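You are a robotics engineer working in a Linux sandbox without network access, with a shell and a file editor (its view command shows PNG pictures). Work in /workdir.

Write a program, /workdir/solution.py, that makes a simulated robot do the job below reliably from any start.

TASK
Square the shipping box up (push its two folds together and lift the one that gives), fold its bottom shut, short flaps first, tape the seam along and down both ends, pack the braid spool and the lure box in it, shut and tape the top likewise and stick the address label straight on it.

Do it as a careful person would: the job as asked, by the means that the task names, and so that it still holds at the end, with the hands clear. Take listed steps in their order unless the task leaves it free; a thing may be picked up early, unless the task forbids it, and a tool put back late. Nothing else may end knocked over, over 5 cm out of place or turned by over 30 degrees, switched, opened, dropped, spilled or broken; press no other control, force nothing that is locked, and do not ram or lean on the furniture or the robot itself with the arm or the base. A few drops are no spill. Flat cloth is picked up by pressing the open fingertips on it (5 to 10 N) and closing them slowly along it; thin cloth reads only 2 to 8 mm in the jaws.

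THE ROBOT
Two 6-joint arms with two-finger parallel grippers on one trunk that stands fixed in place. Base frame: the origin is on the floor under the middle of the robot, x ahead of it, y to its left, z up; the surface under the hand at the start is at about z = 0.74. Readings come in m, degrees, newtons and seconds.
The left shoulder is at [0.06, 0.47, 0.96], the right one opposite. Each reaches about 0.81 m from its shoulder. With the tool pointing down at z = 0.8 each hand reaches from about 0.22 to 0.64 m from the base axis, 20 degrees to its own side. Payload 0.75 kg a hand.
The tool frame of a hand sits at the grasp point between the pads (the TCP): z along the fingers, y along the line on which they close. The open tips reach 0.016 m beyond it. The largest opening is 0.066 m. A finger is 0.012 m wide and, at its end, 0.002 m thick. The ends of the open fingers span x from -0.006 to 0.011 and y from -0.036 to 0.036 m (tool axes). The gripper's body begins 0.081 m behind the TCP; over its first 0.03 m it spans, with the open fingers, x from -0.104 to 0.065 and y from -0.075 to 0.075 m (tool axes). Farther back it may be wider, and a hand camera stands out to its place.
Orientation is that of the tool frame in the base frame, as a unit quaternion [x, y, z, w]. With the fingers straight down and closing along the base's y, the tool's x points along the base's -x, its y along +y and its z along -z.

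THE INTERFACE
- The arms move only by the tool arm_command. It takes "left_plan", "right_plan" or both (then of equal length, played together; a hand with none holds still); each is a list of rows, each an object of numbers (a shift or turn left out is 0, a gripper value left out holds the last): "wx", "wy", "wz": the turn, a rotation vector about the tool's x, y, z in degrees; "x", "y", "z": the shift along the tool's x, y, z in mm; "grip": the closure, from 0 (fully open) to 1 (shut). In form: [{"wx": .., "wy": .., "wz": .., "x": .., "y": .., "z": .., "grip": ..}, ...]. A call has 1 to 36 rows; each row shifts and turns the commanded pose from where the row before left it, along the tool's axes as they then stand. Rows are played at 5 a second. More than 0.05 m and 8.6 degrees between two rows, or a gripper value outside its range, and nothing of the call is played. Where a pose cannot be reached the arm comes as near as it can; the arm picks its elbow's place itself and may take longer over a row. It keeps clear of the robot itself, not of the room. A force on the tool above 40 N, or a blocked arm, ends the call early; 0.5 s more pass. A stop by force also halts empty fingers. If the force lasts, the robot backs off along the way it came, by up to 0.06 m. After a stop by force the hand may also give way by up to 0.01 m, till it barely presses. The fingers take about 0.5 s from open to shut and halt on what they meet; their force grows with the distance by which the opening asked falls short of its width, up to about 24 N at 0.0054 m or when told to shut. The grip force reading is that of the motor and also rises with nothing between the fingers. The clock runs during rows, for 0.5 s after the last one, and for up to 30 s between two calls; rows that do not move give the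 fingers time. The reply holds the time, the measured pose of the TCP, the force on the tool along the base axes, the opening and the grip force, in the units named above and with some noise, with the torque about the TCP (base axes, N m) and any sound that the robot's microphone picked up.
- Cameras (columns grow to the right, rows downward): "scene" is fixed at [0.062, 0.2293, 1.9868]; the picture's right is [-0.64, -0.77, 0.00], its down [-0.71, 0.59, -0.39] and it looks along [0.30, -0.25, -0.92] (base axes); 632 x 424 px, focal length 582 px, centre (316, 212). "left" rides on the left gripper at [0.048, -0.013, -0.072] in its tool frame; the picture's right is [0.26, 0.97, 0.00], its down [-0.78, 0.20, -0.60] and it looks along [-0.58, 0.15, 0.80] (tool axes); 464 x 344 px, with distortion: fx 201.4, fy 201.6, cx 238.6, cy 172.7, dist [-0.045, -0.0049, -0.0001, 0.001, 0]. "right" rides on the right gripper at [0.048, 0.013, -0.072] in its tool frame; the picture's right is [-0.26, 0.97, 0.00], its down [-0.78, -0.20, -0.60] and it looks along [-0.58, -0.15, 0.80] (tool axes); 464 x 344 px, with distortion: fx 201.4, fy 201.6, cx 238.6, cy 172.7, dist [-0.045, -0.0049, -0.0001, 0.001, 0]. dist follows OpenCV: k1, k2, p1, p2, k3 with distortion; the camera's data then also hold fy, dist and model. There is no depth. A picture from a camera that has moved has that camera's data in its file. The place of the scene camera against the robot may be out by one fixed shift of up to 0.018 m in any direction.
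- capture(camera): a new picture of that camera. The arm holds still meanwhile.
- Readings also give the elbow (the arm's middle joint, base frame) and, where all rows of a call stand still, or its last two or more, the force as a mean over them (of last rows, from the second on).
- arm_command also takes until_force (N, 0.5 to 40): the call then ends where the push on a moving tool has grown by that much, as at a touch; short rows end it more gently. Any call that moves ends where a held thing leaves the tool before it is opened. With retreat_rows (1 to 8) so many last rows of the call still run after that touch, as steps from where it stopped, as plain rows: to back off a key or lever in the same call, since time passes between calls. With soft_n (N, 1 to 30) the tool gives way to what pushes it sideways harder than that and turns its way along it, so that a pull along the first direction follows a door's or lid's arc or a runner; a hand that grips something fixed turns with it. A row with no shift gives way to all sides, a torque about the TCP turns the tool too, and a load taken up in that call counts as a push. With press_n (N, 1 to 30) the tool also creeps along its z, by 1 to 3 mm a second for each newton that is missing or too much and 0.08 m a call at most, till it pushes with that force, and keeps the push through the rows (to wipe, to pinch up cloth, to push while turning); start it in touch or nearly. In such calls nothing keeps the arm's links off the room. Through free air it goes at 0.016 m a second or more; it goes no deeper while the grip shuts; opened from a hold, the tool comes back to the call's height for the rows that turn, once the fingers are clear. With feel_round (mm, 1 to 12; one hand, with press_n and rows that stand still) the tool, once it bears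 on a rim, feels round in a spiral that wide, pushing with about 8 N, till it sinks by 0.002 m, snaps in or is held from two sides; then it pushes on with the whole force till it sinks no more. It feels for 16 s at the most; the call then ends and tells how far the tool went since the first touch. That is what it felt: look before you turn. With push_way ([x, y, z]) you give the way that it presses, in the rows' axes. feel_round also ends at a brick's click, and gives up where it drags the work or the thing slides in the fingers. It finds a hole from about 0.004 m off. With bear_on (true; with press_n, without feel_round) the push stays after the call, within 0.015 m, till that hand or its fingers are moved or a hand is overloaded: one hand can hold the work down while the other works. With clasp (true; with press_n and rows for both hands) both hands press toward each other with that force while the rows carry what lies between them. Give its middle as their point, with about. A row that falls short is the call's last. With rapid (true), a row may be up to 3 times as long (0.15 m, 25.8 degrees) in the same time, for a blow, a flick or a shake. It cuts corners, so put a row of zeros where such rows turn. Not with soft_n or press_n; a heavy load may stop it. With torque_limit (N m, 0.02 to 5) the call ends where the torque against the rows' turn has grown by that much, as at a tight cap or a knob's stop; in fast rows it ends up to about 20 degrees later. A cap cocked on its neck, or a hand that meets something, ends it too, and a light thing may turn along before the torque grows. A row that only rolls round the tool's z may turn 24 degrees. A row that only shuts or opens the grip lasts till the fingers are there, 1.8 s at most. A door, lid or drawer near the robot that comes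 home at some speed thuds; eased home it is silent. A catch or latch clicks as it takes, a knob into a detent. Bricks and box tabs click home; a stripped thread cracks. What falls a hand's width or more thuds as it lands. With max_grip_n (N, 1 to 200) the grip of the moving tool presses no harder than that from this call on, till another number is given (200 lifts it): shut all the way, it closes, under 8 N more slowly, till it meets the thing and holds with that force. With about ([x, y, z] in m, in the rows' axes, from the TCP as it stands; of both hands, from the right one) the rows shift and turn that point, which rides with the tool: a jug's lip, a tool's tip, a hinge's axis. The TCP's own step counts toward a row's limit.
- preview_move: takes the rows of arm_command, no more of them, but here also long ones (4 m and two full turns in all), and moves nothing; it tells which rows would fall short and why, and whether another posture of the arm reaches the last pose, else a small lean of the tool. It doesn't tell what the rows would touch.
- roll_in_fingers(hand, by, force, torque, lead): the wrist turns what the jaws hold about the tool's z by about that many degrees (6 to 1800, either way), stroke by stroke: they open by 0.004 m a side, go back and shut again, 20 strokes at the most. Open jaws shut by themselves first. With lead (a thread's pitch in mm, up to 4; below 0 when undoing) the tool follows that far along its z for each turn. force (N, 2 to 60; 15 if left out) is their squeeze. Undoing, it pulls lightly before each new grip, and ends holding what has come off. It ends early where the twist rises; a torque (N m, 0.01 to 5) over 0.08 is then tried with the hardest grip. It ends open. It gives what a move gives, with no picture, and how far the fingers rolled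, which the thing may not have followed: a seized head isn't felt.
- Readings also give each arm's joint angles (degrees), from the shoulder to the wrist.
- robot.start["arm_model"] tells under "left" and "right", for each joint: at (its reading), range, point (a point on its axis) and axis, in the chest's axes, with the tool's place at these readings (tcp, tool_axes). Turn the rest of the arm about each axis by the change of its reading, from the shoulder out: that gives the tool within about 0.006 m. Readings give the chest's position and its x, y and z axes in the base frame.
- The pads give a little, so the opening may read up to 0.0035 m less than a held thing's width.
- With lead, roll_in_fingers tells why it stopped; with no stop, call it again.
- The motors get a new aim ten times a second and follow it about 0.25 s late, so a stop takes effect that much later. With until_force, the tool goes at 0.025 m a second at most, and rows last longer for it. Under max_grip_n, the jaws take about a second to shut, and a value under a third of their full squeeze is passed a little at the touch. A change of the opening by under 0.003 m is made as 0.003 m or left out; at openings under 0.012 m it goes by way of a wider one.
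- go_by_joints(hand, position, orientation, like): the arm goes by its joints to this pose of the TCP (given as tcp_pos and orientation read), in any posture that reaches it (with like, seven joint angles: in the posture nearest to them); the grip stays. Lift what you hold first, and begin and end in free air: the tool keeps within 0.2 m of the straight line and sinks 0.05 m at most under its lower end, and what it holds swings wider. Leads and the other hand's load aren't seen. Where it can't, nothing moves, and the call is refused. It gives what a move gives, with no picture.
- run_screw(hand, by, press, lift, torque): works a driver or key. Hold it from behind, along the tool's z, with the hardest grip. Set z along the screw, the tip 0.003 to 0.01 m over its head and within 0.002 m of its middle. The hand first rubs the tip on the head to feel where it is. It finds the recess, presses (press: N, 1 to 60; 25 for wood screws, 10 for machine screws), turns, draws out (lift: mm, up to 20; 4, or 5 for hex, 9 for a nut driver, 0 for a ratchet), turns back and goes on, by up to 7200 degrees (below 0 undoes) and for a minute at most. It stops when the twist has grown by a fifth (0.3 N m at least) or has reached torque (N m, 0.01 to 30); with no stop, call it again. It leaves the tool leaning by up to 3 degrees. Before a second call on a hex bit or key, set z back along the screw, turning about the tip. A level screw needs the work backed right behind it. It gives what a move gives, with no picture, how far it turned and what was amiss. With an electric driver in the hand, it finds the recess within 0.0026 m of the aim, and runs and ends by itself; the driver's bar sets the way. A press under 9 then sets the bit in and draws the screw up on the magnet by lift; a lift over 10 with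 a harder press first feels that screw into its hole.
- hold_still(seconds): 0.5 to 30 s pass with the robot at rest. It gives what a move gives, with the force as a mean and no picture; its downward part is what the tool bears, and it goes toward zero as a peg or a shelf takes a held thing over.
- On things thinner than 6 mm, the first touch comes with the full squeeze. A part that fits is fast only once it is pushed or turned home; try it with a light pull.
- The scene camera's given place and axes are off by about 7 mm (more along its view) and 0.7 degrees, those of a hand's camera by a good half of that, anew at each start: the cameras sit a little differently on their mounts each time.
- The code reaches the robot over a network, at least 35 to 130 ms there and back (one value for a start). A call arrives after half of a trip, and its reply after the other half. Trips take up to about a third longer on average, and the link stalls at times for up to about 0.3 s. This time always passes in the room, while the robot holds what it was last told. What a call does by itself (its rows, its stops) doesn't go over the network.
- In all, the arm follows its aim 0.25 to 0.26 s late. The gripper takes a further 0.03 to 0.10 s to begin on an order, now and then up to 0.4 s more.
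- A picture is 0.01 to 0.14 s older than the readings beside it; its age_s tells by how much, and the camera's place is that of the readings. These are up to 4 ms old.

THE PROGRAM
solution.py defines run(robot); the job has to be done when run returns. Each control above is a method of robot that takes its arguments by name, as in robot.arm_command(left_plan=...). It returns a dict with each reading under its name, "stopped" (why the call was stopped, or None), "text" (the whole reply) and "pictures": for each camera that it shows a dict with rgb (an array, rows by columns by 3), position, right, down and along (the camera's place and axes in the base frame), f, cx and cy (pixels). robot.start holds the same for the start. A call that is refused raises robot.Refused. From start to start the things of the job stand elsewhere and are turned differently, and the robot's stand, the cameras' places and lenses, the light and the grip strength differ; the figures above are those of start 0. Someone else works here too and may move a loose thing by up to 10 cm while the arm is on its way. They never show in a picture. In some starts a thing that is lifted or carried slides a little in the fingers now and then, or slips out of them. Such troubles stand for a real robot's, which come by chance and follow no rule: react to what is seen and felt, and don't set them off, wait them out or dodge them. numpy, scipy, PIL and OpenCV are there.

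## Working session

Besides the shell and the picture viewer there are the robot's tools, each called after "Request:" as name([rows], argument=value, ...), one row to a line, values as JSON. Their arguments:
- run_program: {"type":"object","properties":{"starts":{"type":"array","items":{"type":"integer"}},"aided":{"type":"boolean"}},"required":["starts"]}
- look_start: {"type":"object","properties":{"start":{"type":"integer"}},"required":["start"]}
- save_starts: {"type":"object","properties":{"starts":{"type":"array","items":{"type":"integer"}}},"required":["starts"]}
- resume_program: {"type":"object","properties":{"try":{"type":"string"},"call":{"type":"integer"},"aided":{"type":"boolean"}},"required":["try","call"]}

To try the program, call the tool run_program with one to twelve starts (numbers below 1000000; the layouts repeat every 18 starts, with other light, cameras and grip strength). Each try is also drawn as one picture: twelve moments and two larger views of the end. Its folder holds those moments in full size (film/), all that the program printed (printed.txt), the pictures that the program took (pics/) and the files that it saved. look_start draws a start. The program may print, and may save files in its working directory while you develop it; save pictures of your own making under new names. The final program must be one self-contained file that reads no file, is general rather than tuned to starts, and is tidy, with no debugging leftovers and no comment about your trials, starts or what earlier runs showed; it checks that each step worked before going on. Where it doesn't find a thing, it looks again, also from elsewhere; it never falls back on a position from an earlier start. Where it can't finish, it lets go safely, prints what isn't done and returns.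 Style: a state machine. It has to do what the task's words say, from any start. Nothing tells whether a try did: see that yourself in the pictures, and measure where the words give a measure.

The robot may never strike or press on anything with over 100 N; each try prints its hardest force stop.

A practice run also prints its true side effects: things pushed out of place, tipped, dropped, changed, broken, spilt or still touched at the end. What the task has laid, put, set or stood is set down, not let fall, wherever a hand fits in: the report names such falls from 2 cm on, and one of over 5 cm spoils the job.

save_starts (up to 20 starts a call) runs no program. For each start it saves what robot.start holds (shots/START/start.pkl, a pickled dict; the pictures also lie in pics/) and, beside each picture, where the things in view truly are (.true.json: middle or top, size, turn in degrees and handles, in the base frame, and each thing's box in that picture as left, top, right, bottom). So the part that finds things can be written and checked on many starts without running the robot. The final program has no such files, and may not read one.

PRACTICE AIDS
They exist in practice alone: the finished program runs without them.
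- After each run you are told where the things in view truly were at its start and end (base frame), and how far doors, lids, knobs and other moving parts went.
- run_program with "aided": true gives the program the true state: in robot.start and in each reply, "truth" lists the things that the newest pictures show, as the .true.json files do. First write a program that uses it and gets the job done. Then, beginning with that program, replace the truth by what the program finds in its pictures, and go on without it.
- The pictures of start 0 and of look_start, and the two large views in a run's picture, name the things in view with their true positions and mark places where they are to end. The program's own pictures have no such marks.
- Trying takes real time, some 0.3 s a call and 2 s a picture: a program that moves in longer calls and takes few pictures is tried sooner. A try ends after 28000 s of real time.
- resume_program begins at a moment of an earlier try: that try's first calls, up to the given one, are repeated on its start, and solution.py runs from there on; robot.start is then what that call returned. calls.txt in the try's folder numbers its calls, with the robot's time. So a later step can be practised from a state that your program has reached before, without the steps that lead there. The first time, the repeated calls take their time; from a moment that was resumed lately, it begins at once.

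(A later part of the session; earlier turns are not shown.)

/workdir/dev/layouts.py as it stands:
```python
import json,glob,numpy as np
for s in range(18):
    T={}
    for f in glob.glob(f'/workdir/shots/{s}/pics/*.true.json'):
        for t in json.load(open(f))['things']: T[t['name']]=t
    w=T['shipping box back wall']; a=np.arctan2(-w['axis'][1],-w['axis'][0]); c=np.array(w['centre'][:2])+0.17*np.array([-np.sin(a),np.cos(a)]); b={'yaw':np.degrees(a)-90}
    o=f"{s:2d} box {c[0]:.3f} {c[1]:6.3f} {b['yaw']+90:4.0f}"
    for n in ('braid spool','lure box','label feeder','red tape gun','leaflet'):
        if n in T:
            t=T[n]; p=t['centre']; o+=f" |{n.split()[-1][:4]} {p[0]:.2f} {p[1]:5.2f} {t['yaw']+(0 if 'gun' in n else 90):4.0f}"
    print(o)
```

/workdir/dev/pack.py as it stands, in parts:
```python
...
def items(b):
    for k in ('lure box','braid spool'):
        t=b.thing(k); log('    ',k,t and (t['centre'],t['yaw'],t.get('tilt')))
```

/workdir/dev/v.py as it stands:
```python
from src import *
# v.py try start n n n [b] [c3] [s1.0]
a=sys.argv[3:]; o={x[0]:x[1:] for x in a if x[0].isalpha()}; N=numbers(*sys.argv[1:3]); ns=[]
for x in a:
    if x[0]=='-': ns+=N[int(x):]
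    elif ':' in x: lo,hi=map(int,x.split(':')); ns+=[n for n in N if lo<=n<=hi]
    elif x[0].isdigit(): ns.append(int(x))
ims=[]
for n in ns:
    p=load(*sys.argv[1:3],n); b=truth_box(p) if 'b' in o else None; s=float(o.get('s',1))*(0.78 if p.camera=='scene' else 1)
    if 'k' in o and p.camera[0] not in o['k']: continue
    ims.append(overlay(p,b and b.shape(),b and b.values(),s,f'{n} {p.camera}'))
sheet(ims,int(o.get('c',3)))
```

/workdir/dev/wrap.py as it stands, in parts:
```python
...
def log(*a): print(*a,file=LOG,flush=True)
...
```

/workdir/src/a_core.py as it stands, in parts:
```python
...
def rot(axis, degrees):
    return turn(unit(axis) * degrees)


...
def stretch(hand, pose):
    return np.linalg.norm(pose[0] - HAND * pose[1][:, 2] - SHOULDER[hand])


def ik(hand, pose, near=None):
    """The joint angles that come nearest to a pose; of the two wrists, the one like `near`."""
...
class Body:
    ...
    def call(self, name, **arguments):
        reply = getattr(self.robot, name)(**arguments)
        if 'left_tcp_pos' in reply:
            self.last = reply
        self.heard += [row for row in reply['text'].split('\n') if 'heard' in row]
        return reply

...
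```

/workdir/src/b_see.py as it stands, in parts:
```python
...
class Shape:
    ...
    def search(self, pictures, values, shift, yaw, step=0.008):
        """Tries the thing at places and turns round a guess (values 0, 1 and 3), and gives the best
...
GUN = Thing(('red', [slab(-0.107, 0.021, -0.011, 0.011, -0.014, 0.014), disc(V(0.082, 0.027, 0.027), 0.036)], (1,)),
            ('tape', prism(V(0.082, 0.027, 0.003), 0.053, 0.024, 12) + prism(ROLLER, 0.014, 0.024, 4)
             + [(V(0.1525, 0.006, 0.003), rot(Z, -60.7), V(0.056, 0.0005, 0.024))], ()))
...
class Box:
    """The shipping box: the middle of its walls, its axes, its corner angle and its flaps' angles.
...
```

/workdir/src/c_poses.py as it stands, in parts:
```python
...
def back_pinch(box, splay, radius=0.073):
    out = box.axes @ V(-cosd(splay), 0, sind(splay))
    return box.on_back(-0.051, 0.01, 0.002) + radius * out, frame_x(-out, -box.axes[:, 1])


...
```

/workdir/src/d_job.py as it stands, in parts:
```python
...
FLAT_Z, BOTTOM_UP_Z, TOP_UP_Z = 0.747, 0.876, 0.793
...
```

```bash
cd /workdir && C=190 dev/H 96 5 '== start_tape' 60 | grep -v '^   roller\|seen' | sed -E 's/GUN.*de -?[0-9]+ //' | head -52
```

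```text
== start_tape end 0 at call 218 cpu 28
#219 |r 499 -361 1106 e -53 -151 -50 Q 154 -5 61 tilt -36 off 33
#220 |r 550 -207 1159 e -3 2 3 Q 155 22 36 tilt -0 off 5
#223 |r 577 -238 1105 e -2 0 3 Q 164 -1 -10 tilt -10 off 0 || 389 -98 876 y-37 c88
#226 |r 583 -241 1064 e -1 0 3 Q 155 -2 -44 tilt -15 off -0
#227 |l 395 -100 947 e 4 -4 18
#228 |r 566 -230 1059 e -1 -1 -5 Q 137 -8 -49 tilt -15 off -2 || 385 -95 876 y-37 c88
    ['heard: rip']
#229 |r 558 -217 1068 e -5 6 -5 Q 135 -5 -42 tilt -14 off -2 || 377 -88 876 y-36 c88
#230 |r 546 -208 1091 e -4 5 -8 Q 136 -7 -25 tilt -9 off -2
    ['heard: rip']
#231 |r 527 -191 1124 e -5 6 -2 Q 136 -1 2 tilt -2 off -1
#234 |r 517 -181 1140 e -6 11 -3 Q 125 -1 16 tilt -1 off -1
#237 |l 391 -102 946 e 0 -5 18
#238 |r 513 -184 1144 e 1 3 -2 Q 131 -3 18 tilt 1 off -0
#239 |r 510 -187 1133 e 3 -2 -10 Q 130 -12 7 tilt 1 off -2
#240 |r 496 -179 1135 e 14 -18 -3 Q 131 -10 7 tilt 6 off -1
    ['heard: rip']
== finish_tape end 0 at call 242 cpu 30
#243 |l 384 -92 976 e 1 -1 -2 || 346 -64 876 y-35 c88
#244 |l 406 -27 972 e 1 0 3
#245 |l 406 -30 947 e 1 -2 16 || 344 -67 876 y-35 c88
#247 |r 379 -86 1145 e -2 0 7 Q 36 0 15 tilt 10 off -0
    ['heard: rip, rip, rip']
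#248 |r 323 -51 1143 e 0 -2 4 Q -2 -6 15 tilt 18 off -1
    ['heard: rip, rip']
#250 |r 272 -15 1139 e -1 -1 1 Q -43 -7 15 tilt 24 off -1
    ['heard: rip']
#251 |r 224 20 1134 e 0 -1 1 Q -84 -6 15 tilt 29 off -1
    ['heard: rip']
#253 |r 167 61 1115 e 0 -2 1 Q -117 -6 15 tilt 41 off -1
    ['heard: rip']
#254 |r 129 85 1083 e -6 -1 -6 Q -138 -11 -1 tilt 50 off -2 || 344 -68 876 y-35 c88
#255 |r 109 104 1051 e -3 -3 -3 Q -143 -7 -11 tilt 58 off -2 LIMr 1
#256 |r 108 109 1028 e 4 -4 -1 Q -137 -7 -22 tilt 63 off -3 LIMr 1
#257 |l 405 -31 947 e 0 -3 16
#258 |r 109 110 1025 e 5 -5 0 Q -136 -7 -25 tilt 63 off -3 LIMr 0
    ['heard: rip']
#260 |r 107 108 1020 e 0 -4 -2 Q -137 -8 -28 tilt 63 off -3 LIMr 1 || 344 -68 876 y-34 c88
```

```bash
cd /workdir && for d in runs/095_start* runs/096_start*; do echo "$d"; awk '/== start_tape/{p=1;print "--"} /== finish_tape/{p=0} p' $d/log.txt | grep -o '^--\|roller [-0-9]* [-0-9]* [-0-9]*\|Q [-0-9]* [-0-9]* [-0-9]*\||| [-0-9]* [-0-9]*' | awk '/^Q/{q=$0;next} /^roller/{printf "%s,%s(%s) ",$2,$4,q;next} {printf "%s%s ",($0=="--"?"\n":""),$0}'; echo; done | grep -v '^$' | sed 's/Q //g'
```

```text
runs/095_start1
-- 163,32(166 8 38) || 390 -116 171,-13(173 -1 -7) || 389 -115 130,-1(134 1 4) 117,9(120 2 15) 83,10(86 -2 15) 
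-- 162,30(162 6 36) 169,-14(170 -2 -7) || 387 -110 133,-3(133 3 4) 110,10(110 5 18) 80,8(79 0 15) 
runs/095_start2
-- 166,36(166 -3 40) || 386 -102 171,-11(175 0 -7) || 385 -101 || 384 -102 129,2(133 1 5) 123,9(124 -2 14) || 384 -102 82,11(88 -2 16) 
runs/095_start3
-- 154,38(161 14 41) || 387 -99 165,-11(166 -1 -7) || 387 -98 || 386 -98 135,-7(138 -1 -3) 107,15(111 7 17) 75,10(81 -2 15) 
-- 160,36(157 16 40) || 392 -106 164,-13(165 -3 -8) || 386 -103 130,-3(134 1 2) 108,12(113 6 16) 75,9(84 -2 14) 
runs/096_start10
-- 161,28(163 13 33) || 396 -108 166,-12(172 -4 -8) || 396 -108 || 395 -107 129,1(134 1 4) 123,9(129 -1 14) 81,10(83 -4 15) 
runs/096_start12
runs/096_start13
-- 182,30(169 -12 37) || 399 -111 170,-13(177 -2 -10) || 397 -111 || 397 -111 130,1(135 -1 3) 140,3(130 2 10) 136,13(127 1 19) 128,1(132 -7 7) 
-- 178,35(172 -8 41) || 378 -93 172,-11(177 -2 -4) || 377 -93 132,4(130 3 9) 124,6(126 2 13) 124,19(126 0 26) 89,8(92 -1 15) 
runs/096_start17
runs/096_start4
-- 161,35(159 8 39) || 399 -96 167,-14(164 -4 -9) || 394 -92 || 390 -89 123,4(132 3 9) 118,7(128 -2 12) 118,15(127 -5 20) 122,3(130 -8 8) 
runs/096_start5
-- 151,34(155 22 36) || 389 -98 162,-12(164 -1 -10) || 385 -95 || 377 -88 122,-3(136 -1 2) 109,13(125 -1 16) 113,4(131 -10 7) 
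runs/096_start6
-- 158,35(155 5 38) || 389 -103 167,-14(164 -2 -9) || 384 -100 || 381 -98 126,2(133 -2 5) 125,6(129 -2 11) 112,16(115 -2 20) 79,10(84 -5 14) 
runs/096_start8
-- 160,36(160 1 40) || 393 -108 166,-15(169 0 -9) || 391 -107 130,2(132 4 6) 114,9(118 4 14) 80,8(83 -3 14) 
runs/096_start9
-- 160,37(159 12 40) || 396 -103 168,-12(168 -3 -9) || 394 -102 || 394 -101 135,-4(136 0 -1) || 394 -101 113,16(115 9 19) 84,10(85 0 15) 
-- 161,36(160 2 39) || 405 -106 169,-13(166 -4 -8) || 397 -102 || 397 -101 130,-7(136 0 -1) || 396 -101 114,12(123 2 16) 125,3(130 -9 8) 
-- 157,29(159 23 33) 167,-14(168 3 -9) || 389 -45 136,-7(135 3 -1) 113,9(113 6 18) || 389 -45 84,7(83 2 15) 
-- 162,32(161 10 36) 171,-16(173 2 -11) || 371 -71 135,-5(137 3 0) || 371 -70 111,13(113 6 17) 123,7(122 -5 12) 
```

```bash
cd /workdir && for s in "13 1" "4 1" "9 2" "8 1"; do set -- $s; echo "start $1"; awk -v n=$2 '/== start_tape/{k++; if(k==n)p=1} /== finish_tape/{p=0} p' runs/096_start$1/log.txt | grep -v 'cap \|fit ' | sed -E 's/ t[0-9]+ \|/ |/; s/ w2[0-9.]* g[0-9]*//; s/ up -1.00.*//; s/ +!! None//' | tail -13 | cut -c1-150; done
```

```text
start 13
 ['heard: rip']
#181 |r 544 -205 1123 e 1 0 -2 F 13 1 1 GUN 14 -3 -8 psi 44 de 5 Q 135 -1 3 tilt -2 off -0
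 ['heard: rip']
      roller 130 3 1 held 13 3 -4 44 aside 1 flex 6
#184 |r 535 -195 1132 e -1 5 -3 F 12 4 1 GUN 14 -4 -7 psi 43 de 1 Q 130 2 10 tilt -1 off 0
      roller 140 1 3 held 15 0 -2 44 aside -2 flex 7
#187 |r 532 -195 1141 e -1 6 -6 F -0 -0 -8 GUN 14 -4 -7 psi 43 de 1 Q 127 1 19 tilt -1 off 1
      roller 136 0 13 held 15 0 -2 44 aside -2 flex 6
#190 |l 390 -116 947 e -6 -9 19 F 1 -2 13 w65.5 g0
#191 |r 530 -198 1146 e 6 -4 -3 F 11 4 -0 GUN 15 -3 -7 psi 43 de 0 Q 131 -1 23 tilt 0 off 1
#192 |r 528 -198 1129 e 7 -8 -11 F 11 4 -0 GUN 14 -4 -7 psi 43 de 1 Q 133 -6 6 tilt 2 off -1
#193 |r 514 -188 1132 e 18 -22 -5 F 12 0 2 GUN 15 -3 -7 psi 44 de 4 Q 132 -7 7 tilt 7 off -0
      roller 128 -7 1 held 16 0 0 45 aside 7 flex 4
start 4
 ['heard: rip']
#169 |r 528 -188 1127 e -4 6 4 F 12 1 1 GUN 8 1 -3 psi 40 de 5 Q 132 3 9 tilt -2 off -1
 ['heard: rip']
      roller 123 6 4 held 10 -1 1 39 aside -1 flex 6
#172 |r 518 -185 1132 e -4 7 -1 F 11 6 1 GUN 8 2 -3 psi 40 de 2 Q 128 -2 12 tilt -0 off -1
      roller 118 3 7 held 11 0 1 39 aside -2 flex 2
#175 |r 515 -185 1140 e -6 7 0 F -6 -4 -9 GUN 8 1 -3 psi 40 de 2 Q 127 -5 20 tilt -0 off -1
      roller 118 -2 15 held 11 0 1 40 aside -1 flex 2
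#178 |l 393 -100 946 e 0 -6 17 F 1 0 12 w65.8 g0
#179 |r 515 -185 1139 e 3 0 -1 F 11 5 2 GUN 8 1 -3 psi 40 de 1 Q 130 -2 19 tilt 1 off -0
#180 |r 511 -185 1130 e 3 -4 -8 F 12 4 1 GUN 8 1 -3 psi 40 de 1 Q 130 -7 9 tilt 2 off -1
#181 |r 500 -179 1130 e 16 -23 -4 F 13 1 2 GUN 8 1 -3 psi 40 de 3 Q 130 -8 8 tilt 6 off -1
      roller 122 -6 3 held 10 -1 2 40 aside 6 flex 3
start 9
 ['heard: rip, snap, rip']
#391 |r 575 -206 980 e -4 5 -6 F 16 1 -5 GUN 12 1 -4 psi 41 de 8 Q 136 -3 -44 tilt -13 off -1 || 397 -101 792 yaw -33
#392 |r 562 -196 1007 e -4 5 -5 F 14 1 -5 GUN 12 1 -5 psi 41 de 8 Q 136 0 -24 tilt -7 off -0
#393 |r 542 -184 1035 e -4 5 -5 F 14 1 -2 GUN 12 0 -5 psi 41 de 7 Q 136 0 -1 tilt -1 off -0
      roller 130 -2 -7 held 15 0 -2 41 aside 1 flex 9
#396 |r 536 -174 1054 e -4 7 -4 F 2 1 -8 GUN 13 1 -4 psi 41 de 1 Q 123 2 16 tilt -1 off -1 || 396 -101 792 yaw -33
      roller 114 3 12 held 15 0 -2 41 aside -1 flex 1
#399 |l 390 -115 863 e -4 -9 18 F 2 -3 8 w65.4 g0
#400 |r 533 -177 1058 e 3 -1 -2 F 10 5 -2 GUN 13 2 -5 psi 41 de 1 Q 129 0 20 tilt 1 off 0
#401 |r 530 -180 1046 e 5 -7 -10 F 12 4 -2 GUN 13 1 -4 psi 42 de 1 Q 130 -11 8 tilt 1 off -2
#402 |r 512 -167 1050 e 14 -17 -2 F 12 0 1 GUN 14 1 -3 psi 42 de 6 Q 130 -9 8 tilt 8 off -2
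 ['heard: snap, rip']
      roller 125 -9 3 held 16 0 -1 42 aside 6 flex 7
start 8
#256 |r 557 -213 1090 e -2 -1 -8 F 8 -3 -8 GUN 11 -1 -5 psi 41 de 6 Q 135 -2 -23 tilt -9 off -1
 ['heard: rip']
#257 |r 537 -195 1126 e -3 2 0 F 12 0 2 GUN 11 0 -5 psi 41 de 6 Q 132 4 6 tilt -1 off 0
 ['heard: rip']
      roller 130 5 2 held 10 2 0 42 aside 2 flex 7
#260 |r 525 -186 1135 e -6 8 0 F 11 4 1 GUN 12 -1 -5 psi 41 de 1 Q 118 4 14 tilt -2 off 0
      roller 114 5 9 held 12 0 2 41 aside -1 flex 1
#263 |l 396 -106 945 e -2 -6 17 F -2 1 11 w65.9 g0
#264 |r 521 -188 1138 e 2 0 -2 F 12 4 1 GUN 11 -1 -5 psi 41 de 0 Q 121 0 16 tilt 0 off 0
#265 |r 517 -189 1136 e 2 -4 -4 F 10 4 2 GUN 12 -1 -5 psi 41 de 0 Q 121 -5 15 tilt 1 off 0
#266 |r 489 -164 1136 e 0 -2 0 F 6 3 2 GUN 12 -2 -5 psi 41 de -0 Q 83 -3 14 tilt 0 off -0
 ['heard: rip']
      roller 80 -1 8 held 13 0 3 42 aside 2 flex 1
```

```bash
cd /workdir && dev/S 96 5 8 | cut -c1-420; awk '/== hook_flap/{p=1} /== lift_blank/{exit} p' runs/096_start5/log.txt | grep -v 'cap \|fit ' | sed -E 's/ t[0-9]+ \|/ |/; s/ g[0-9]+//g; s/ F [-0-9]* [-0-9]* [-0-9]*//g; s/ up -?0.0[0-9]//; s/ +!! None//; s/ w6[0-9.]*//g; s/ 0 0 0 [0?]\]/]/' | head -48 | cut -c1-150
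```

```text
5: Su0 PlBl44 HoFl58 HoFl70 HoFl82 PiFl94 (#99None ["right hand out of reach, approached as far as the arm can: ro) (TROUBLE in pinch_flap) Re99 PlBl105 HoFl118 PiFl130 LiBl135 TaFrFl140 OpBo146 ChSq153 (LIMl-3) FoShFl157 (LIMr-4) FoLoFl167 ChFl206 FeGu207 StTa218 FiTa242 (LIMr-3) ReGu270 ChGu283 ChTa285 TuOv291 (#296None ["right hand out of reach, approached as far as the arm can: ro) (TROUBLE in turn_over) Re296 Fi
8: Su0 PlBl44 HoFl55 PiFl67 HoFl73 PiFl85 HoFl91 PiFl102 HoFl108 PiFl120 (#125None ["right hand out of reach, approached as far as the arm can: ro) (TROUBLE in pinch_flap) Re125 PlBl131 HoFl144 PiFl155 LiBl160 TaFrFl165 OpBo171 ChSq178 (LIMl-3) FoShFl182 (LIMr-3) FoLoFl192 ChFl231 FeGu232 StTa244 FiTa268 ReGu296 ChGu309 ChTa311 TuOv317 (#321None ["right hand out of reach, approached as far as the arm can: ro) (TROUBL
== hook_flap end 0 at call 58 cpu 8
#59 |l 419 -100 768 e -3 -4 6 w0.0 |r 321 -329 822 e 0 1 -2 || 461 -249 747 yaw 91 c2 [0 0 0 ?]
      seen 461 -254 747 yaw 90 c2 [0 0 0 0] ERR 0 -5 0 [ 0.1  0.  -0.3] c0
#62 |r 330 -328 778 e 1 2 -2 || 461 -249 747 yaw 91 c2 [0 0 0 -0]
#63 |r 329 -328 779 e 0 1 -1
#64 |r 330 -329 780 e 1 1 1
#65 |r 345 -328 781 e -1 2 1 || 464 -248 747 yaw 92 c2 [0 0 -0 -0]
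#66 |r 388 -331 847 e -6 -2 -7 || 491 -237 770 yaw 99 c2 [0 0 -22 -0 0 0 -0 ?]
#67 |r 348 -330 872 e 0 -1 -1 || 476 -242 747 yaw 95 c2 [1 -1 -5 1 0 0 -1 ?]
#68 |r 316 -330 845 e 0 0 -1
      seen 476 -248 747 yaw 94 c2 [0 0 -2 0] ERR 0 -5 0 [ 0.1  0.  -0.2] c0
== hook_flap end 0 at call 70 cpu 9
#71 |l 424 -97 768 e 2 0 6 w0.0 |r 343 -332 824 e 0 1 -1
      seen 477 -247 747 yaw 94 c2 [0 0 -2 0] ERR 1 -5 0 [ 0.1  0.  -0.1] c0
#74 |r 350 -331 780 e -1 2 -1
#75 |r 352 -332 782 e 1 0 1
#76 |r 350 -332 781 e -1 0 0
#77 |r 367 -329 784 e 0 2 2 || 476 -242 747 yaw 95 c2 [1 -1 -6 1 0 0 -1 ?]
#78 |r 409 -329 849 e -7 -2 -7 || 496 -234 764 yaw 100 c2 [1 -1 -34 1 0 0 -1 ?]
#79 |r 369 -333 872 e -1 -2 -1 || 484 -239 747 yaw 97 c2 [1 -1 -12 1 0 0 -1 ?]
#80 |r 337 -335 846 e -1 -1 0
      seen 484 -244 747 yaw 97 c2 [0 0 -8 0] ERR 0 -5 0 [ 0.1  0.  -0.3] c0
== hook_flap end 0 at call 82 cpu 11
#83 |l 426 -95 768 e 5 1 6 w0.0 |r 353 -334 824 e -2 1 -1
      seen 484 -244 747 yaw 97 c2 [0 0 -8 0] ERR 0 -5 0 [ 0.1  0.  -0.3] c0
#86 |r 362 -332 779 e 0 1 0
#87 |r 361 -335 778 e -1 -1 -1
#88 |r 363 -334 781 e 1 0 1
#89 |r 380 -330 784 e 1 2 4
#90 |r 421 -328 850 e -5 -2 -5 || 498 -233 756 yaw 101 c2 [1 -1 -44 1 0 0 -2 ?]
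#91 |r 380 -332 873 e -1 -1 0 || 492 -235 747 yaw 99 c2 [1 -1 -18 1 0 0 -1 ?]
#92 |r 348 -336 847 e -1 0 1
      seen 492 -240 747 yaw 99 c2 [0 0 -17 0] ERR 0 -5 0 [ 0.1  0.  -0.4] c0
== pinch_flap end 0 at call 94 cpu 12
#95 |r 361 -335 818 e -1 1 1
#96 |r 389 -331 789 e -1 0 1
#97 |r 397 -330 800 e -2 0 -1 w2.8 || 493 -235 747 yaw 99 c2 [1 -1 -40 1 0 0 -1 ?]
#98 |r 398 -330 800 e -1 0 -1 w2.7
#99 |r 410 -328 812 e 4 1 4 w2.8 || 493 -235 747 yaw 99 c2 [1 -1 -53 1 0 0 -1 ?]
 ["right hand out of reach, approached as far as the arm can: row 4 (row 4: the arm can't take that pose from this posture; short by 0.003 m and 2.0 d
   TROUBLE in pinch_flap
== recover end 0 at call 99 cpu 12
#100 |r 409 -328 811 e -1 -1 0 w40.0 || 493 -235 747 yaw 99 c2 [1 -1 -39 1 0 0 -1 ?]
#101 |r 389 -330 870 e 10 2 13 w39.8 || 493 -235 747 yaw 99 c2 [1 -1 -22 1 0 0 -1 ?]
#102 |l 418 -80 933 e 3 1 -3 w0.0 || 486 -223 747 yaw 100 c2 [1 -1 -22 1 0 0 -1 ?]
#103 |l 418 -80 934 e 1 0 1 w0.0
#104 |r 365 -336 1044 e 2 -1 12 w39.8
#105 |r 364 -335 1046 e 0 1 2 w39.8
```

```bash
cd /workdir/dev && python3 layouts.py 2>&1 | cut -c1-170 | head -20; cd ..; awk '/== hook_flap/{p=1} /== lift_blank/{exit} p' runs/096_start8/log.txt | grep -v 'cap \|fit ' | sed -E 's/ t[0-9]+ \|/ |/; s/ g[0-9]+//g; s/ F [-0-9]* [-0-9]* [-0-9]*//g; s/ up -?0.0[0-9]//; s/ +!! None//; s/ w6[0-9.]*//g; s/ 0 0 -?[0-9] [0?]\]/]/' | head -30 | cut -c1-130
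```

```text
 0 box 0.400 -0.090    0 |spoo 0.36  0.07    3 |box 0.29  0.14    3 |feed 0.55  0.14    0 |gun 0.41 -0.49   10 |leaf 0.73 -0.17    0
 1 box 0.383 -0.011  -16 |spoo 0.44  0.18  -47 |box 0.34  0.33  202 |feed 0.57  0.23  -25 |gun 0.45 -0.40   24
 2 box 0.400 -0.090    0 |spoo 0.42  0.15   23 |box 0.25  0.20  184 |feed 0.55  0.14    0
 3 box 0.400 -0.140    0 |spoo 0.38  0.11   -5 |box 0.28  0.07  186 |feed 0.55  0.09    0 |leaf 0.73 -0.23    0
 4 box 0.450 -0.090    0 |spoo 0.41  0.09  -83 |box 0.39  0.23   70 |feed 0.60  0.14    0
 5 box 0.385 -0.166   13 |spoo 0.40  0.04  183 |box 0.34  0.15   57 |feed 0.59  0.11   -2
 6 box 0.330 -0.102   15 |spoo 0.30  0.19  174 |box 0.41  0.12  -19 |feed 0.58  0.16   -3
 7 box 0.400 -0.090    0 |spoo 0.39  0.17   -9 |box 0.25  0.20  180 |feed 0.55  0.14    0
 8 box 0.450 -0.140    0 |spoo 0.46  0.04  190 |box 0.36  0.12   79 |feed 0.60  0.09    0
 9 box 0.341 -0.053   16 |spoo 0.40  0.21  124 |box 0.30  0.28  158 |feed 0.59  0.17   -2 |gun 0.42 -0.41    4
10 box 0.380 -0.121    9 |spoo 0.37  0.20  151 |box 0.35  0.11   86 |feed 0.54  0.15   17 |leaf 0.71 -0.17    1
11 box 0.450 -0.140    0 |spoo 0.49  0.15  179 |box 0.32  0.16   -1 |feed 0.60  0.09    0
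12 box 0.401 -0.121   13 |spoo 0.39  0.06   85 |box 0.53  0.18   -7 |feed 0.68  0.15   18 |leaf 0.79 -0.16   -9
13 box 0.459 -0.132    6 |spoo 0.43  0.10  138 |box 0.32  0.14  165 |feed 0.58  0.08    3 |gun 0.44 -0.52   15 |leaf 0.75 -0.24   -9
14 box 0.379 -0.106    2 |spoo 0.46  0.14  -19 |box 0.36  0.12    3 |feed 0.64  0.13    6
15 box 0.433 -0.046   -9 |spoo 0.49  0.20  184 |box 0.34  0.19    0 |feed 0.67  0.17   -2 |gun 0.46 -0.42   -5 |leaf 0.76 -0.16    1
16 box 0.464 -0.073   17 |spoo 0.44  0.17  217 |box 0.33  0.17  -20 |feed 0.58  0.15   -3 |gun 0.52 -0.42    3
17 box 0.447 -0.120    6 |spoo 0.43  0.09   71 |box 0.40  0.21  236 |feed 0.62  0.14    2 |gun 0.55 -0.49   20
== hook_flap end 0 at call 55 cpu 8
#56 |l 412 -100 767 e -10 -8 5 w0.0 |r 318 -302 823 e 0 1 -2 || 455 -225 747 yaw 92 c2 [0 0 0 0 0 0 0 -0]
      seen 455 -224 747 yaw 92 c2 [0 0 0 0] ERR 0 1 0 [ 0.1  0.  -0.6] c0
#59 |r 325 -301 777 e -1 2 -2
#60 |r 325 -303 779 e 0 1 -1
#61 |r 325 -306 780 e 0 -3 0
#62 |r 340 -301 781 e -2 2 0 || 456 -224 747 yaw 92 c2 [0 0 0 -0 0 0 0 -0]
#63 |r 390 -301 855 e -1 0 0 || 462 -222 747 yaw 94 c2 [0 0 0 -0 0 0 0 -0]
#64 |r 343 -304 872 e -1 -1 0
#65 |r 312 -304 845 e -1 -1 -1
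      seen 462 -222 747 yaw 94 c2 [0 0 -20 0] ERR 0 0 0 [ 0.1  0.  -0.3] c0
== pinch_flap end 0 at call 67 cpu 9
#68 |r 322 -306 817 e -2 0 0
#69 |r 351 -303 790 e -2 1 2
#70 |r 361 -301 802 e 0 2 1 w0.0
#71 |r 361 -301 802 e 0 2 1 w0.0
#72 |r 362 -301 802 e 0 2 2
#73 |r 309 -307 831 e -1 0 0
== hook_flap end 0 at call 73 cpu 9
#74 |l 415 -98 767 e -7 -7 5 w0.0 |r 326 -305 825 e -2 1 0
      seen 462 -222 747 yaw 94 c2 [0 0 -20 0] ERR 0 0 0 [ 0.1  0.  -0.4] c0
#77 |r 335 -303 786 e -1 2 0
#78 |r 334 -306 785 e -1 -1 -1
#79 |r 336 -304 787 e 1 0 2
#80 |r 350 -302 788 e -2 2 1 || 466 -220 747 yaw 95 c2 [0 0 0 -0 0 0 0 -0]
#81 |r 401 -301 862 e 0 -1 1 || 467 -220 747 yaw 96 c2 [0 0 0 -0 0 0 0 -0]
#82 |r 354 -305 873 e -1 -1 1
#83 |r 322 -307 847 e 0 -1 1
      seen 466 -220 747 yaw 95 c2 [0 0 -20 0] ERR -1 0 0 [ 0.2  0.  -0.6] c0
== pinch_flap end 0 at call 85 cpu 11
```

```bash
cd /workdir; for d in runs/095_start* runs/096_start*; do echo -n "${d#runs/} "; awk '/== hook_flap/{k++; if(k==1)p=1; else exit} /== pinch_flap/{exit} p' $d/log.txt | grep -o '|| .*\|seen [^E]*' | sed -E 's/ up -?0.[0-9]+ c[0-9]+ \[[-0-9?]+ [-0-9?]+ ([-0-9?]+).*/ f\1/; s/yaw /y/' | (head -1; tail -3) 2>/dev/null | tr '\n' ' '; awk '/== hook_flap/{k++; if(k==1)p=1; else exit} /== pinch_flap/{exit} p' $d/log.txt | grep -o '|| .*\|seen [^E]*' | sed -E 's/ up -?0.[0-9]+ c[0-9]+ \[[-0-9?]+ [-0-9?]+ ([-0-9?]+).*/ f\1/; s/yaw /y/' | tail -3 | tr '\n' ' '; echo; done
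```

```text
095_start1 || 456 -93 747 y89 f0 || 468 -87 747 y92 f-49 || 468 -87 747 y92 f-20 seen 468 -88 747 y92 f-20 
095_start2 || 454 -174 747 y89 f0 || 463 -169 747 y92 f-53 || 463 -169 747 y93 f-23 seen 474 -165 747 y93 f62 
095_start3 || 464 -226 747 y90 f0 || 478 -221 748 y94 f-49 || 479 -220 747 y95 f-20 seen 479 -224 747 y94 f-21 
096_start10 || 464 -200 747 y91 f0 || 479 -193 747 y95 f-48 || 479 -193 747 y95 f-20 seen 472 -186 747 y95 f-21 
096_start12 || 456 -201 747 y93 f0 || 469 -195 747 y97 f-50 || 469 -195 747 y97 f-21 seen 470 -202 747 y96 f-13 
096_start13 seen 466 -220 747 y90 f0 || 478 -213 747 y95 f-50 || 478 -213 747 y95 f-21 seen 476 -216 747 y94 f-20 
096_start17 seen 460 -210 747 y91 f0 || 476 -203 747 y95 f-50 || 476 -203 747 y95 f-21 seen 473 -203 747 y95 f-18 
096_start4 || 465 -178 747 y92 f0 || 476 -174 747 y95 f-51 || 476 -174 747 y95 f-21 seen 469 -177 747 y95 f-20 
096_start5 || 461 -249 747 y91 f0 || 491 -237 770 y99 f-22 || 476 -242 747 y95 f-5 seen 476 -248 747 y94 f-2 
096_start6 || 461 -184 747 y89 f0 || 469 -179 747 y92 f-55 || 469 -179 747 y92 f-24 seen 468 -177 747 y92 f-22 
096_start8 || 455 -225 747 y92 f0 || 456 -224 747 y92 f0 || 462 -222 747 y94 f0 seen 462 -222 747 y94 f-20 
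096_start9 || 465 -131 747 y91 f0 || 472 -127 747 y93 f-54 || 472 -127 747 y93 f-23 seen 465 -128 747 y93 f-19 
```

```bash
cd /workdir/dev && cat > /tmp/t.py <<'E'
import sys; sys.path.insert(0,'/workdir/dev')
from src import *
for x,y,yaw in ((0.493,-0.24,9),(0.478,-0.22,5),(0.47,-0.18,3),(0.47,-0.1,3),(0.47,-0.22,8)):
    box=Box((x,y,FLAT_Z),rot(Z,yaw),2); print(x,y,yaw)
    for s in (42,58,70,82): 
        p=back_pinch(box,s); print('  ',s,ik('right',p).round(0),round(stretch('right',p),3))
E
python3 /tmp/t.py; python3 v.py 96 8 66:67 b
```

```text
0.493 -0.24 9
   42 [  31.   19.  147. -151.   35.   81.] 0.228
   58 [ 26.  13. 136. -86.   9.  11.] 0.282
   70 [ 24.  15. 124. -13.  22. -64.] 0.334
   82 [ 22.  20. 111.  -3.  41. -75.] 0.389
0.478 -0.22 5
   42 [  42.   19.  146. -132.   37.   75.] 0.232
   58 [ 35.  12. 136. -80.  15.  15.] 0.28
   70 [ 30.  14. 126. -21.  24. -47.] 0.328
   82 [ 27.  19. 114.  -5.  40. -65.] 0.38
0.47 -0.18 3
   42 [  52.   21.  141. -115.   38.   67.] 0.259
   58 [ 43.  15. 132. -70.  21.  14.] 0.301
   70 [ 38.  16. 122. -25.  27. -35.] 0.344
   82 [ 33.  21. 111.  -6.  42. -56.] 0.392
0.47 -0.1 3
   42 [ 60.  27. 126. -95.  39.  52.] 0.325
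   58 [ 52.  22. 118. -56.  29.   7.] 0.36
   70 [ 47.  23. 109. -24.  35. -28.] 0.397
   82 [ 42.  28.  98.  -7.  48. -47.] 0.44
0.47 -0.22 8
   42 [  40.   18.  148. -140.   37.   78.] 0.221
   58 [ 33.  12. 138. -86.  13.  17.] 0.272
   70 [ 29.  13. 127. -19.  22. -52.] 0.322
   82 [ 26.  18. 115.  -4.  40. -69.] 0.376
```

View /tmp/a.png

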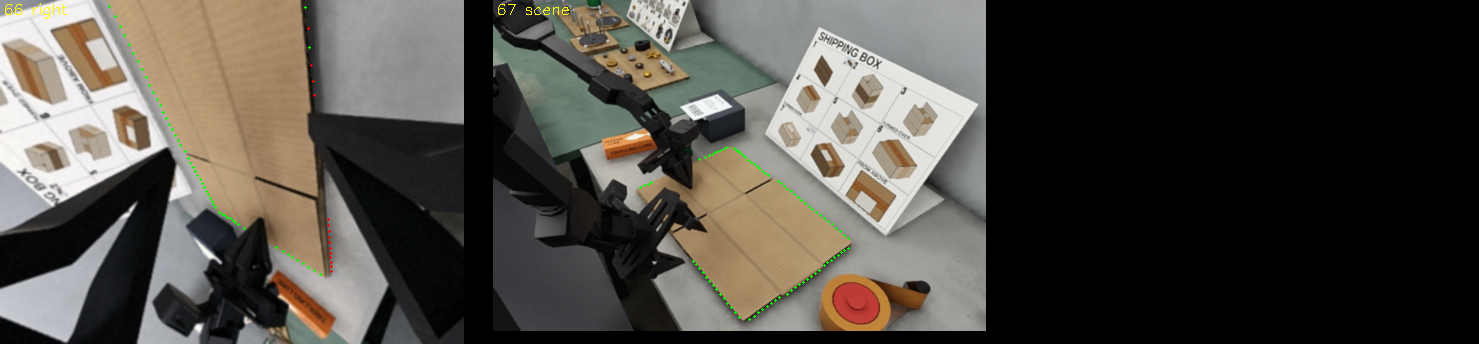

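```bash
cd /workdir && dev/S 96 12 17 | cut -c1-330; grep -A14 -m1 '== fetch_gun' runs/096_start17/log.txt | cut -c1-120; grep -B5 -m1 TROUBLE runs/096_start12/log.txt | cut -c1-150
```

```text
12: Su0 PlBl44 HoFl57 PiFl69 LiBl74 TaFrFl78 OpBo84 ChSq91 (LIMl-3) FoShFl95 (LIMr-3) (TROUBLE in fold_short_flaps) Re97 (LIMr-19) (LIMr-3) ShEn101 FoShFl105 (LIMr-3) (TROUBLE in fold_short_flaps) Re107 (LIMr-19) ShEn111 FoShFl115 (LIMr-3) (TROUBLE in fold_short_flaps) Re117 (LIMr-19) (LIMr-3) ShEn121 FoShFl125 (LIMr-3) (TROUBLE
17: Su0 PlBl44 HoFl56 PiFl68 LiBl73 TaFrFl77 OpBo83 ChSq90 (LIMl-3) FoShFl94 (LIMr-3) FoLoFl104 ChFl143 FeGu144 FeGu147 FeGu150 (LIMr-3) FeGu153 FeGu156 FeGu159 (LIMr-3) FeGu162 Re165 Le169 #170 | Not done: tape the bottom, pack the box, fold the top shut, tape the top, stick the label on
== fetch_gun end 0 at call 144 cpu 29
#145 t359 |r 460 -470 1003 e 0 0 3 F -7 -0 -2 w65.7 g0
#146 cap right
#147 cap scene
      fit red share 0.35
      thing 504 -520 769 21
== fetch_gun end 0 at call 147 cpu 32
#148 t363 |r 458 -569 1031 e -2 1 1 F -6 2 -3 w65.7 g0
#149 cap right
#150 cap scene
      fit red share 0.43
      thing 504 -521 769 20
== fetch_gun end 0 at call 150 cpu 34
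#151 t367 |r 488 -367 1032 e -2 3 2 F -7 -1 -3 w65.7 g0 LIMr -3
#152 cap right
== fold_short_flaps end 0 at call 95 cpu 14
#96 t241 |l 262 -24 1052 e 1 -1 0 F 2 -0 2 w0.0 g16 |r 502 -210 1039 e -4 -1 -9 F -8 -3 -3 w0.0 g17 LIMr -3 || 388 -109 876 yaw -35 up -1.00 c88 [-1 0
#97 cap scene
      fit card share 0.45
      fit card share 0.45
   TROUBLE in fold_short_flaps
```

```bash
cd /workdir/dev && cat src.py v.py; python3 v.py 96 17 146:147 ; cp /tmp/a.png /tmp/a1.png; python3 v.py 96 12 97 b; python3 -c "
import cv2,numpy as np
a=cv2.imread('/tmp/a1.png')[:,:990]; b=cv2.imread('/tmp/a.png')[:,:495]; h=min(len(a),len(b)); cv2.imwrite('/tmp/a.png',np.hstack([a[:h],b[:h]]))"
```

```text
import glob,pickle,time,sys,json
exec(''.join(open(f).read() for f in sorted(glob.glob('/workdir/src/[a-z]_*.py'))))
np.set_printoptions(suppress=True,linewidth=200)
class Fake:
    """replays one reading and picture"""
    def __init__(s,rd): s.start=rd
    def capture(s,camera): return dict(s.rd,text='',pictures={camera:s.pic})
def replay(data,body=None,eyes=None):
    f=Fake(data[0][2]); body=body or Body(f); body.robot=f; eyes=eyes or Eyes(body); pics=[]
    for cam,p,rd,*_ in data: f.rd,f.pic=rd,p; pics+=eyes.take(cam)
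    return body,eyes,pics
def show(pic,shape,x,name,scale=1,reach=3):
    im=cv2.resize(np.clip(pic.rgb[...,::-1],0,255).astype('u1'),None,fx=scale,fy=scale)
    ids,pl,uv,n=shape.outline(pic,x); hit,ok=pic.edges(shape.colour,uv,n,reach); ok=ok&(np.linalg.norm(hit-uv,axis=1)<1.5)
    for a,o in zip(uv,ok): cv2.circle(im,tuple(int(v) for v in (a+.5)*scale),1+(scale>1),(0,255,0) if o else (0,0,255),-1)
    cv2.imwrite(name,im)
def load(t,s,n):
    d=glob.glob(f'/workdir/runs/{int(t):03d}_start{s}')[0]; cam,rgb,f,c,pose,tool,screens,truth=pickle.load(open(f'{d}/p{int(n):04d}.pkl','rb'))
    p=object.__new__(Picture); p.camera,p.rgb,p.f,p.centre,p.pose,p.tool,p.screens,p.truth,p.maps=cam,rgb.astype('f4'),f,c,pose,tool,screens,truth,{}
    p.size=V(rgb.shape[1],rgb.shape[0]); return p
def numbers(t,s): return sorted(int(f[-8:-4]) for f in glob.glob(f'/workdir/runs/{int(t):03d}_start{s}/p[0-9]*.pkl'))
_w=open('/workdir/dev/wrap.py').read(); exec(_w[_w.index('class D:'):_w.index('_call=Body.call')])
def truth_box(p):
    D.truth=p.truth; b=true_box()
    if b: b.flaps=np.nan_to_num(b.flaps)
    return b
def overlay(p,shape=None,x=None,scale=1,text=''):
    im=cv2.resize(np.clip(p.rgb[...,::-1],0,255).astype('u1'),None,fx=scale,fy=scale)
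    if shape:
        ids,pl,uv,n=shape.outline(p,x); hit,ok=p.edges(shape.colour,uv,n,3); ok=ok&(np.linalg.norm(hit-uv,axis=1)<1.5)
        for a,o in zip(uv,ok): cv2.circle(im,tuple(int(v) for v in (a+.5)*scale),1+(scale>1),(0,255,0) if o else (0,0,255),-1)
    cv2.putText(im,text,(3,14),0,0.5,(0,255,255),1); return im
def sheet(ims,cols=3,name='/tmp/a.png'):
    h,w=max(i.shape[0] for i in ims),max(i.shape[1] for i in ims); rows=-(-len(ims)//cols); o=np.zeros((rows*h,cols*w,3),'u1')
    for k,i in enumerate(ims): o[k//cols*h:k//cols*h+i.shape[0],k%cols*w:k%cols*w+i.shape[1]]=i
    cv2.imwrite(name,o)
from src import *
# v.py try start n n n [b] [c3] [s1.0]
a=sys.argv[3:]; o={x[0]:x[1:] for x in a if x[0].isalpha()}; N=numbers(*sys.argv[1:3]); ns=[]
for x in a:
    if x[0]=='-': ns+=N[int(x):]
    elif ':' in x: lo,hi=map(int,x.split(':')); ns+=[n for n in N if lo<=n<=hi]
    elif x[0].isdigit(): ns.append(int(x))
ims=[]
for n in ns:
    p=load(*sys.argv[1:3],n); b=truth_box(p) if 'b' in o else None; s=float(o.get('s',1))*(0.78 if p.camera=='scene' else 1)
    if 'k' in o and p.camera[0] not in o['k']: continue
    ims.append(overlay(p,b and b.shape(),b and b.values(),s,f'{n} {p.camera}'))
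sheet(ims,int(o.get('c',3)))
```

View /tmp/a.png

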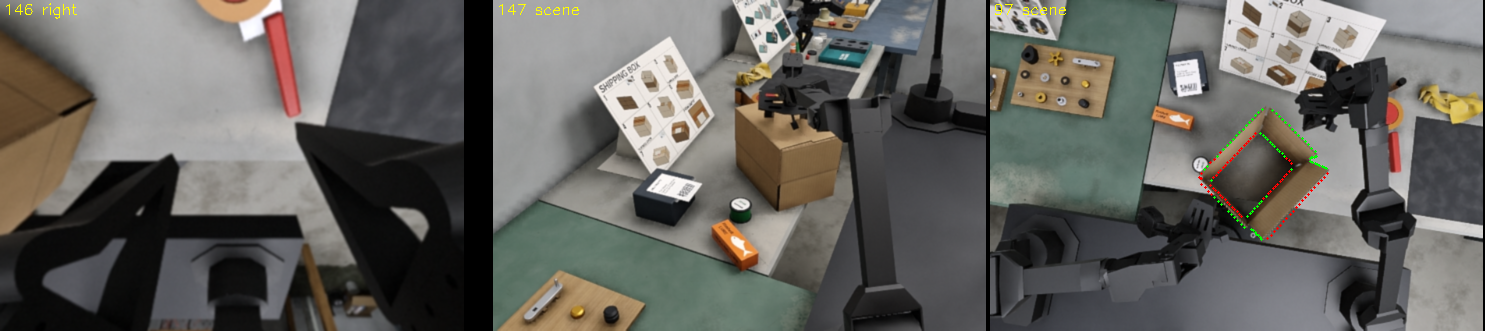

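```bash
cd /workdir && cat > dev/shares.py <<'E'
import sys,glob,re,collections
R=collections.defaultdict(list)
for t in sys.argv[1:]:
  for d in glob.glob(f'/workdir/runs/{int(t):03d}_start*'):
    st=''; k=0; sh=[]; n=''
    for l in open(d+'/log.txt'):
        if l.startswith('#'): n=l.split()[0]; sh=[]
        if l.startswith('=='): w=l.split(); st=w[1]+w[3]; k=0
        if st.startswith('find_box'): break
        if ' fit ' in l: sh.append(float(l.split()[-1]))
        if l.startswith('      seen') and sh:
            m=re.search(r'ERR (\S+) (\S+) (\S+) \[(.*)\]',l); e=(max(abs(int(m[1])),abs(int(m[2]))),abs((float(m[4].split()[2])+90)%180-90)) if m else (0,0)
            R[st,k].append((max(sh),e,d.split('/')[-1].replace('_start',':').lstrip('0')+n)); k+=1
        if l.startswith('      thing') and sh: R[st,k].append((sh[-1],(0,0),d.split('/')[-1].replace('_start',':').lstrip('0')+n)); k+=1
for k,v in R.items():
    v.sort(); w=max(v,key=lambda a:a[1][0]); print(*k,len(v),'min',v[0][0],v[0][2],[a[0] for a in v[1:3]],'err',w[1][0],w[2],'yaw',round(max(a[1][1] for a in v),1))
E
python3 dev/shares.py 95 96
```

```text
place_blank0 0 14 min 0.93 96:12#45 [0.97, 0.97] err 10 95:2#45 yaw 0.5
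place_blank0 1 14 min 0.83 96:8#136 [0.88, 0.92] err 10 95:2#49 yaw 0.7
place_blank0 2 14 min 0.84 96:8#55 [0.85, 0.9] err 10 95:2#57 yaw 0.7
hook_flap0 0 21 min 0.86 96:9#63 [0.87, 0.89] err 11 95:2#84 yaw 0.9
hook_flap0 1 21 min 0.85 96:10#71 [0.89, 0.95] err 11 95:2#93 yaw 0.8
take_front_flap0 0 12 min 0.76 96:12#81 [0.84, 0.86] err 10 95:2#106 yaw 1.0
check_square0 0 12 min 0.7 96:12#95 [0.73, 0.74] err 10 95:2#120 yaw 0.9
fold_short_flaps0 0 12 min 0.65 95:1#107 [0.67, 0.7] err 11 95:2#129 yaw 0.9
fold_long_flaps0 0 3 min 0.86 95:1#147 [0.87, 0.92] err 11 95:2#169 yaw 0.5
fetch_gun0 0 18 min 0.23 96:17#159 [0.35, 0.36] err 0 96:17#159 yaw 0
fetch_gun0 1 11 min 0.72 95:2#174 [0.74, 0.75] err 0 95:2#174 yaw 0
finish_tape0 0 11 min 0.69 96:8#272 [0.7, 0.71] err 12 95:2#210 yaw 1.1
check_tape0 0 10 min 0.67 96:10#232 [0.69, 0.73] err 6 96:10#232 yaw 1.3
turn_over0 0 9 min 0.86 95:3#230 [0.88, 0.88] err 7 96:9#235 yaw 1.2
place_box1 0 3 min 0.83 95:1#250 [0.86, 0.95] err 6 96:9#254 yaw 0.3
pick_item1 0 7 min 0.86 95:1#257 [0.95, 0.98] err 0 95:1#257 yaw 0
pick_item1 1 6 min 0.76 95:1#283 [0.86, 0.93] err 0 95:1#283 yaw 0
pick_item1 2 6 min 0.98 95:1#257 [1.0, 1.0] err 0 95:1#257 yaw 0
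pick_item1 3 3 min 0.6 95:3#256 [0.81, 1.0] err 0 95:3#256 yaw 0
place_item1 0 6 min 0.66 95:3#263 [0.72, 0.78] err 7 96:9#297 yaw 0.5
shut_top1 0 2 min 0.83 95:1#313 [0.88] err 3 95:3#308 yaw 0.4
fold_short_flaps1 0 6 min 0.86 95:1#332 [0.88, 0.94] err 7 96:9#323 yaw 0.5
fold_long_flaps1 0 2 min 1.0 95:1#368 [1.0] err 4 95:3#363 yaw 0.5
fetch_gun1 0 5 min 0.62 95:3#366 [0.62, 0.65] err 0 95:3#366 yaw 0
fetch_gun1 1 5 min 0.77 96:9#450 [0.78, 0.79] err 0 96:9#450 yaw 0
finish_tape1 0 5 min 0.86 95:1#408 [0.91, 0.92] err 6 96:9#574 yaw 0.4
check_tape1 0 4 min 0.67 95:1#449 [0.79, 0.8] err 7 96:9#526 yaw 0.8
pick_label1 0 2 min 0.9 95:1#453 [0.94] err 0 95:1#453 yaw 0
pick_label1 1 2 min 0.83 95:3#453 [0.9] err 0 95:3#453 yaw 0
lay_label1 0 2 min 0.64 95:1#469 [0.69] err 5 95:3#465 yaw 0.8
fold_short_flaps0 1 8 min 0.71 96:6#110 [0.73, 0.74] err 7 96:4#103 yaw 1.0
check_flaps0 0 9 min 0.8 96:5#207 [0.87, 0.91] err 8 96:6#150 yaw 1.1
check_gun0 0 8 min 0.76 96:10#226 [0.76, 0.8] err 0 96:10#226 yaw 0
shut_end1 0 1 min 0.96 96:9#311 [] err 6 96:9#311 yaw 0.1
fold_short_flaps1 1 1 min 0.95 96:9#331 [] err 7 96:9#331 yaw 0.1
check_flaps1 0 3 min 0.91 96:9#534 [0.93, 0.94] err 8 96:9#367 yaw 0.4
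check_gun1 0 2 min 0.86 96:9#522 [0.88] err 0 96:9#522 yaw 0
shut_end0 0 7 min 0.67 96:12#135 [0.67, 0.67] err 4 96:12#135 yaw 0.8
```

```bash
cd /workdir && cat > dev/R <<'E'
#!/bin/bash
# R try start lo hi : calls lo..hi, compact
d=$(printf "/workdir/runs/%03d_start%s" $1 $2)
awk -v lo=$3 -v hi=$4 '/^#/{n=substr($1,2)+0} n>=lo&&n<=hi' $d/log.txt | grep -v ' cap \|  fit ' | sed -E 's/ t[0-9]+ \|/ |/; s/ g[0-9]+//g; s/ up -?[01].0[0-9]//; s/ +!! None//; s/ w6[0-9.]*//g; s/ yaw / y/; s/GUN.*de -?[0-9]+ //; s/ ERR.*//; s/ at call.*//' | { [ -n "$F" ] && cat || sed -E 's/ F [-0-9]* [-0-9]* [-0-9]*//g'; } | sed -E ':a;N;$!ba;s/\n \[.heard: ([a-z, ]*).\]/ <\1>/g' | cut -c1-${C:-150}
E
chmod +x dev/R; dev/R 96 9 402 412; echo; dev/R 96 9 568 578; cd dev; python3 v.py 96 9 408 574 c2 s1.2
```

```text
#402 |r 512 -167 1050 e 14 -17 -2 w23.1 Q 130 -9 8 tilt 8 off -2 <snap, rip>
      roller 125 -9 3 held 16 0 -1 42 aside 6 flex 7
== finish_tape end 1
#405 |l 384 -100 895 e -2 1 0 || 392 -98 792 y-33 c91 [63 89 60 89 ? ? ? ?] <rip>
#406 |l 408 -31 892 e 2 0 6 || 396 -42 792 y-54 c91 [57 88 53 89 ? ? ? ?]
#407 |l 407 -32 863 e 1 -2 15 || 397 -41 792 y-55 c91 [90 90 53 90 ? ? ? ?]
      seen 391 -42 793 y-55 c91 [90 90 90 90 90 90 90 90]
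#409 |r 436 -69 1052 e 5 -7 -1 w22.2 Q 63 -21 11 tilt 14 off -8 || 397 -41 792 y-55 c91 [90 92 34 90 ? ? ? ?]
#410 |r 426 -41 1049 e 37 -33 -1 w21.9 Q 52 -22 12 tilt 20 off -11 || 397 -41 792 y-55 c91 [90 92 31 90 ? ? ? ?]
      roller 68 6 5 held 16 0 -1 42 aside -3 flex 5
#412 |r 432 -35 1046 e 83 -74 2 w21.6 Q 61 -24 12 tilt 23 off -13 || 401 -36 792 y-57 c91 [90 92 30 90 ? ? ? ?]
    !! stopped in row 7 (right hand): the arm was blocked; the commanded pose is now the measured one []
   TROUBLE in finish_tape
== recover end 1

#568 |r 467 -151 1055 e 14 -15 1 w22.8 Q 122 -5 12 tilt 8 off 0
      roller 123 -9 7 held 12 -1 5 43 aside 1 flex 5
== finish_tape end 1
#571 |l 375 -50 892 e 3 1 -3 || 360 -60 792 y-41 c91 [53 88 46 88 ? ? ? ?]
#572 |l 388 1 891 e 4 -1 5 || 372 -4 792 y-64 c91 [57 88 46 89 ? ? ? ?]
#573 |l 386 -1 862 e 2 -3 14 || 374 -4 792 y-64 c91 [90 90 46 90 ? ? ? ?]
      seen 367 -6 793 y-65 c91 [90 90 90 90 90 90 90 90]
#575 |r 394 -37 1060 e 2 -1 3 w21.6 Q 42 -8 16 tilt 10 off -1 || 374 -4 792 y-64 c91 [90 90 42 90 ? ? ? ?]
#576 |r 400 -7 1057 e 40 -32 0 w21.6 Q 51 0 17 tilt 20 off -5 || 375 -3 792 y-64 c91 [90 90 42 90 ? ? ? ?]
      roller 63 16 11 held 12 -1 5 43 aside -12 flex 4
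#578 |r 411 4 1053 e 87 -72 0 w21.9 Q 61 -2 15 tilt 24 off -7 LIMr 1 || 387 4 792 y-62 c91 [90 90 42 90 ? ? ? ?]
    !! stopped in row 7 (right hand): the arm was blocked; the commanded pose is now the measured one []
   TROUBLE in finish_tape
== recover end 1
```

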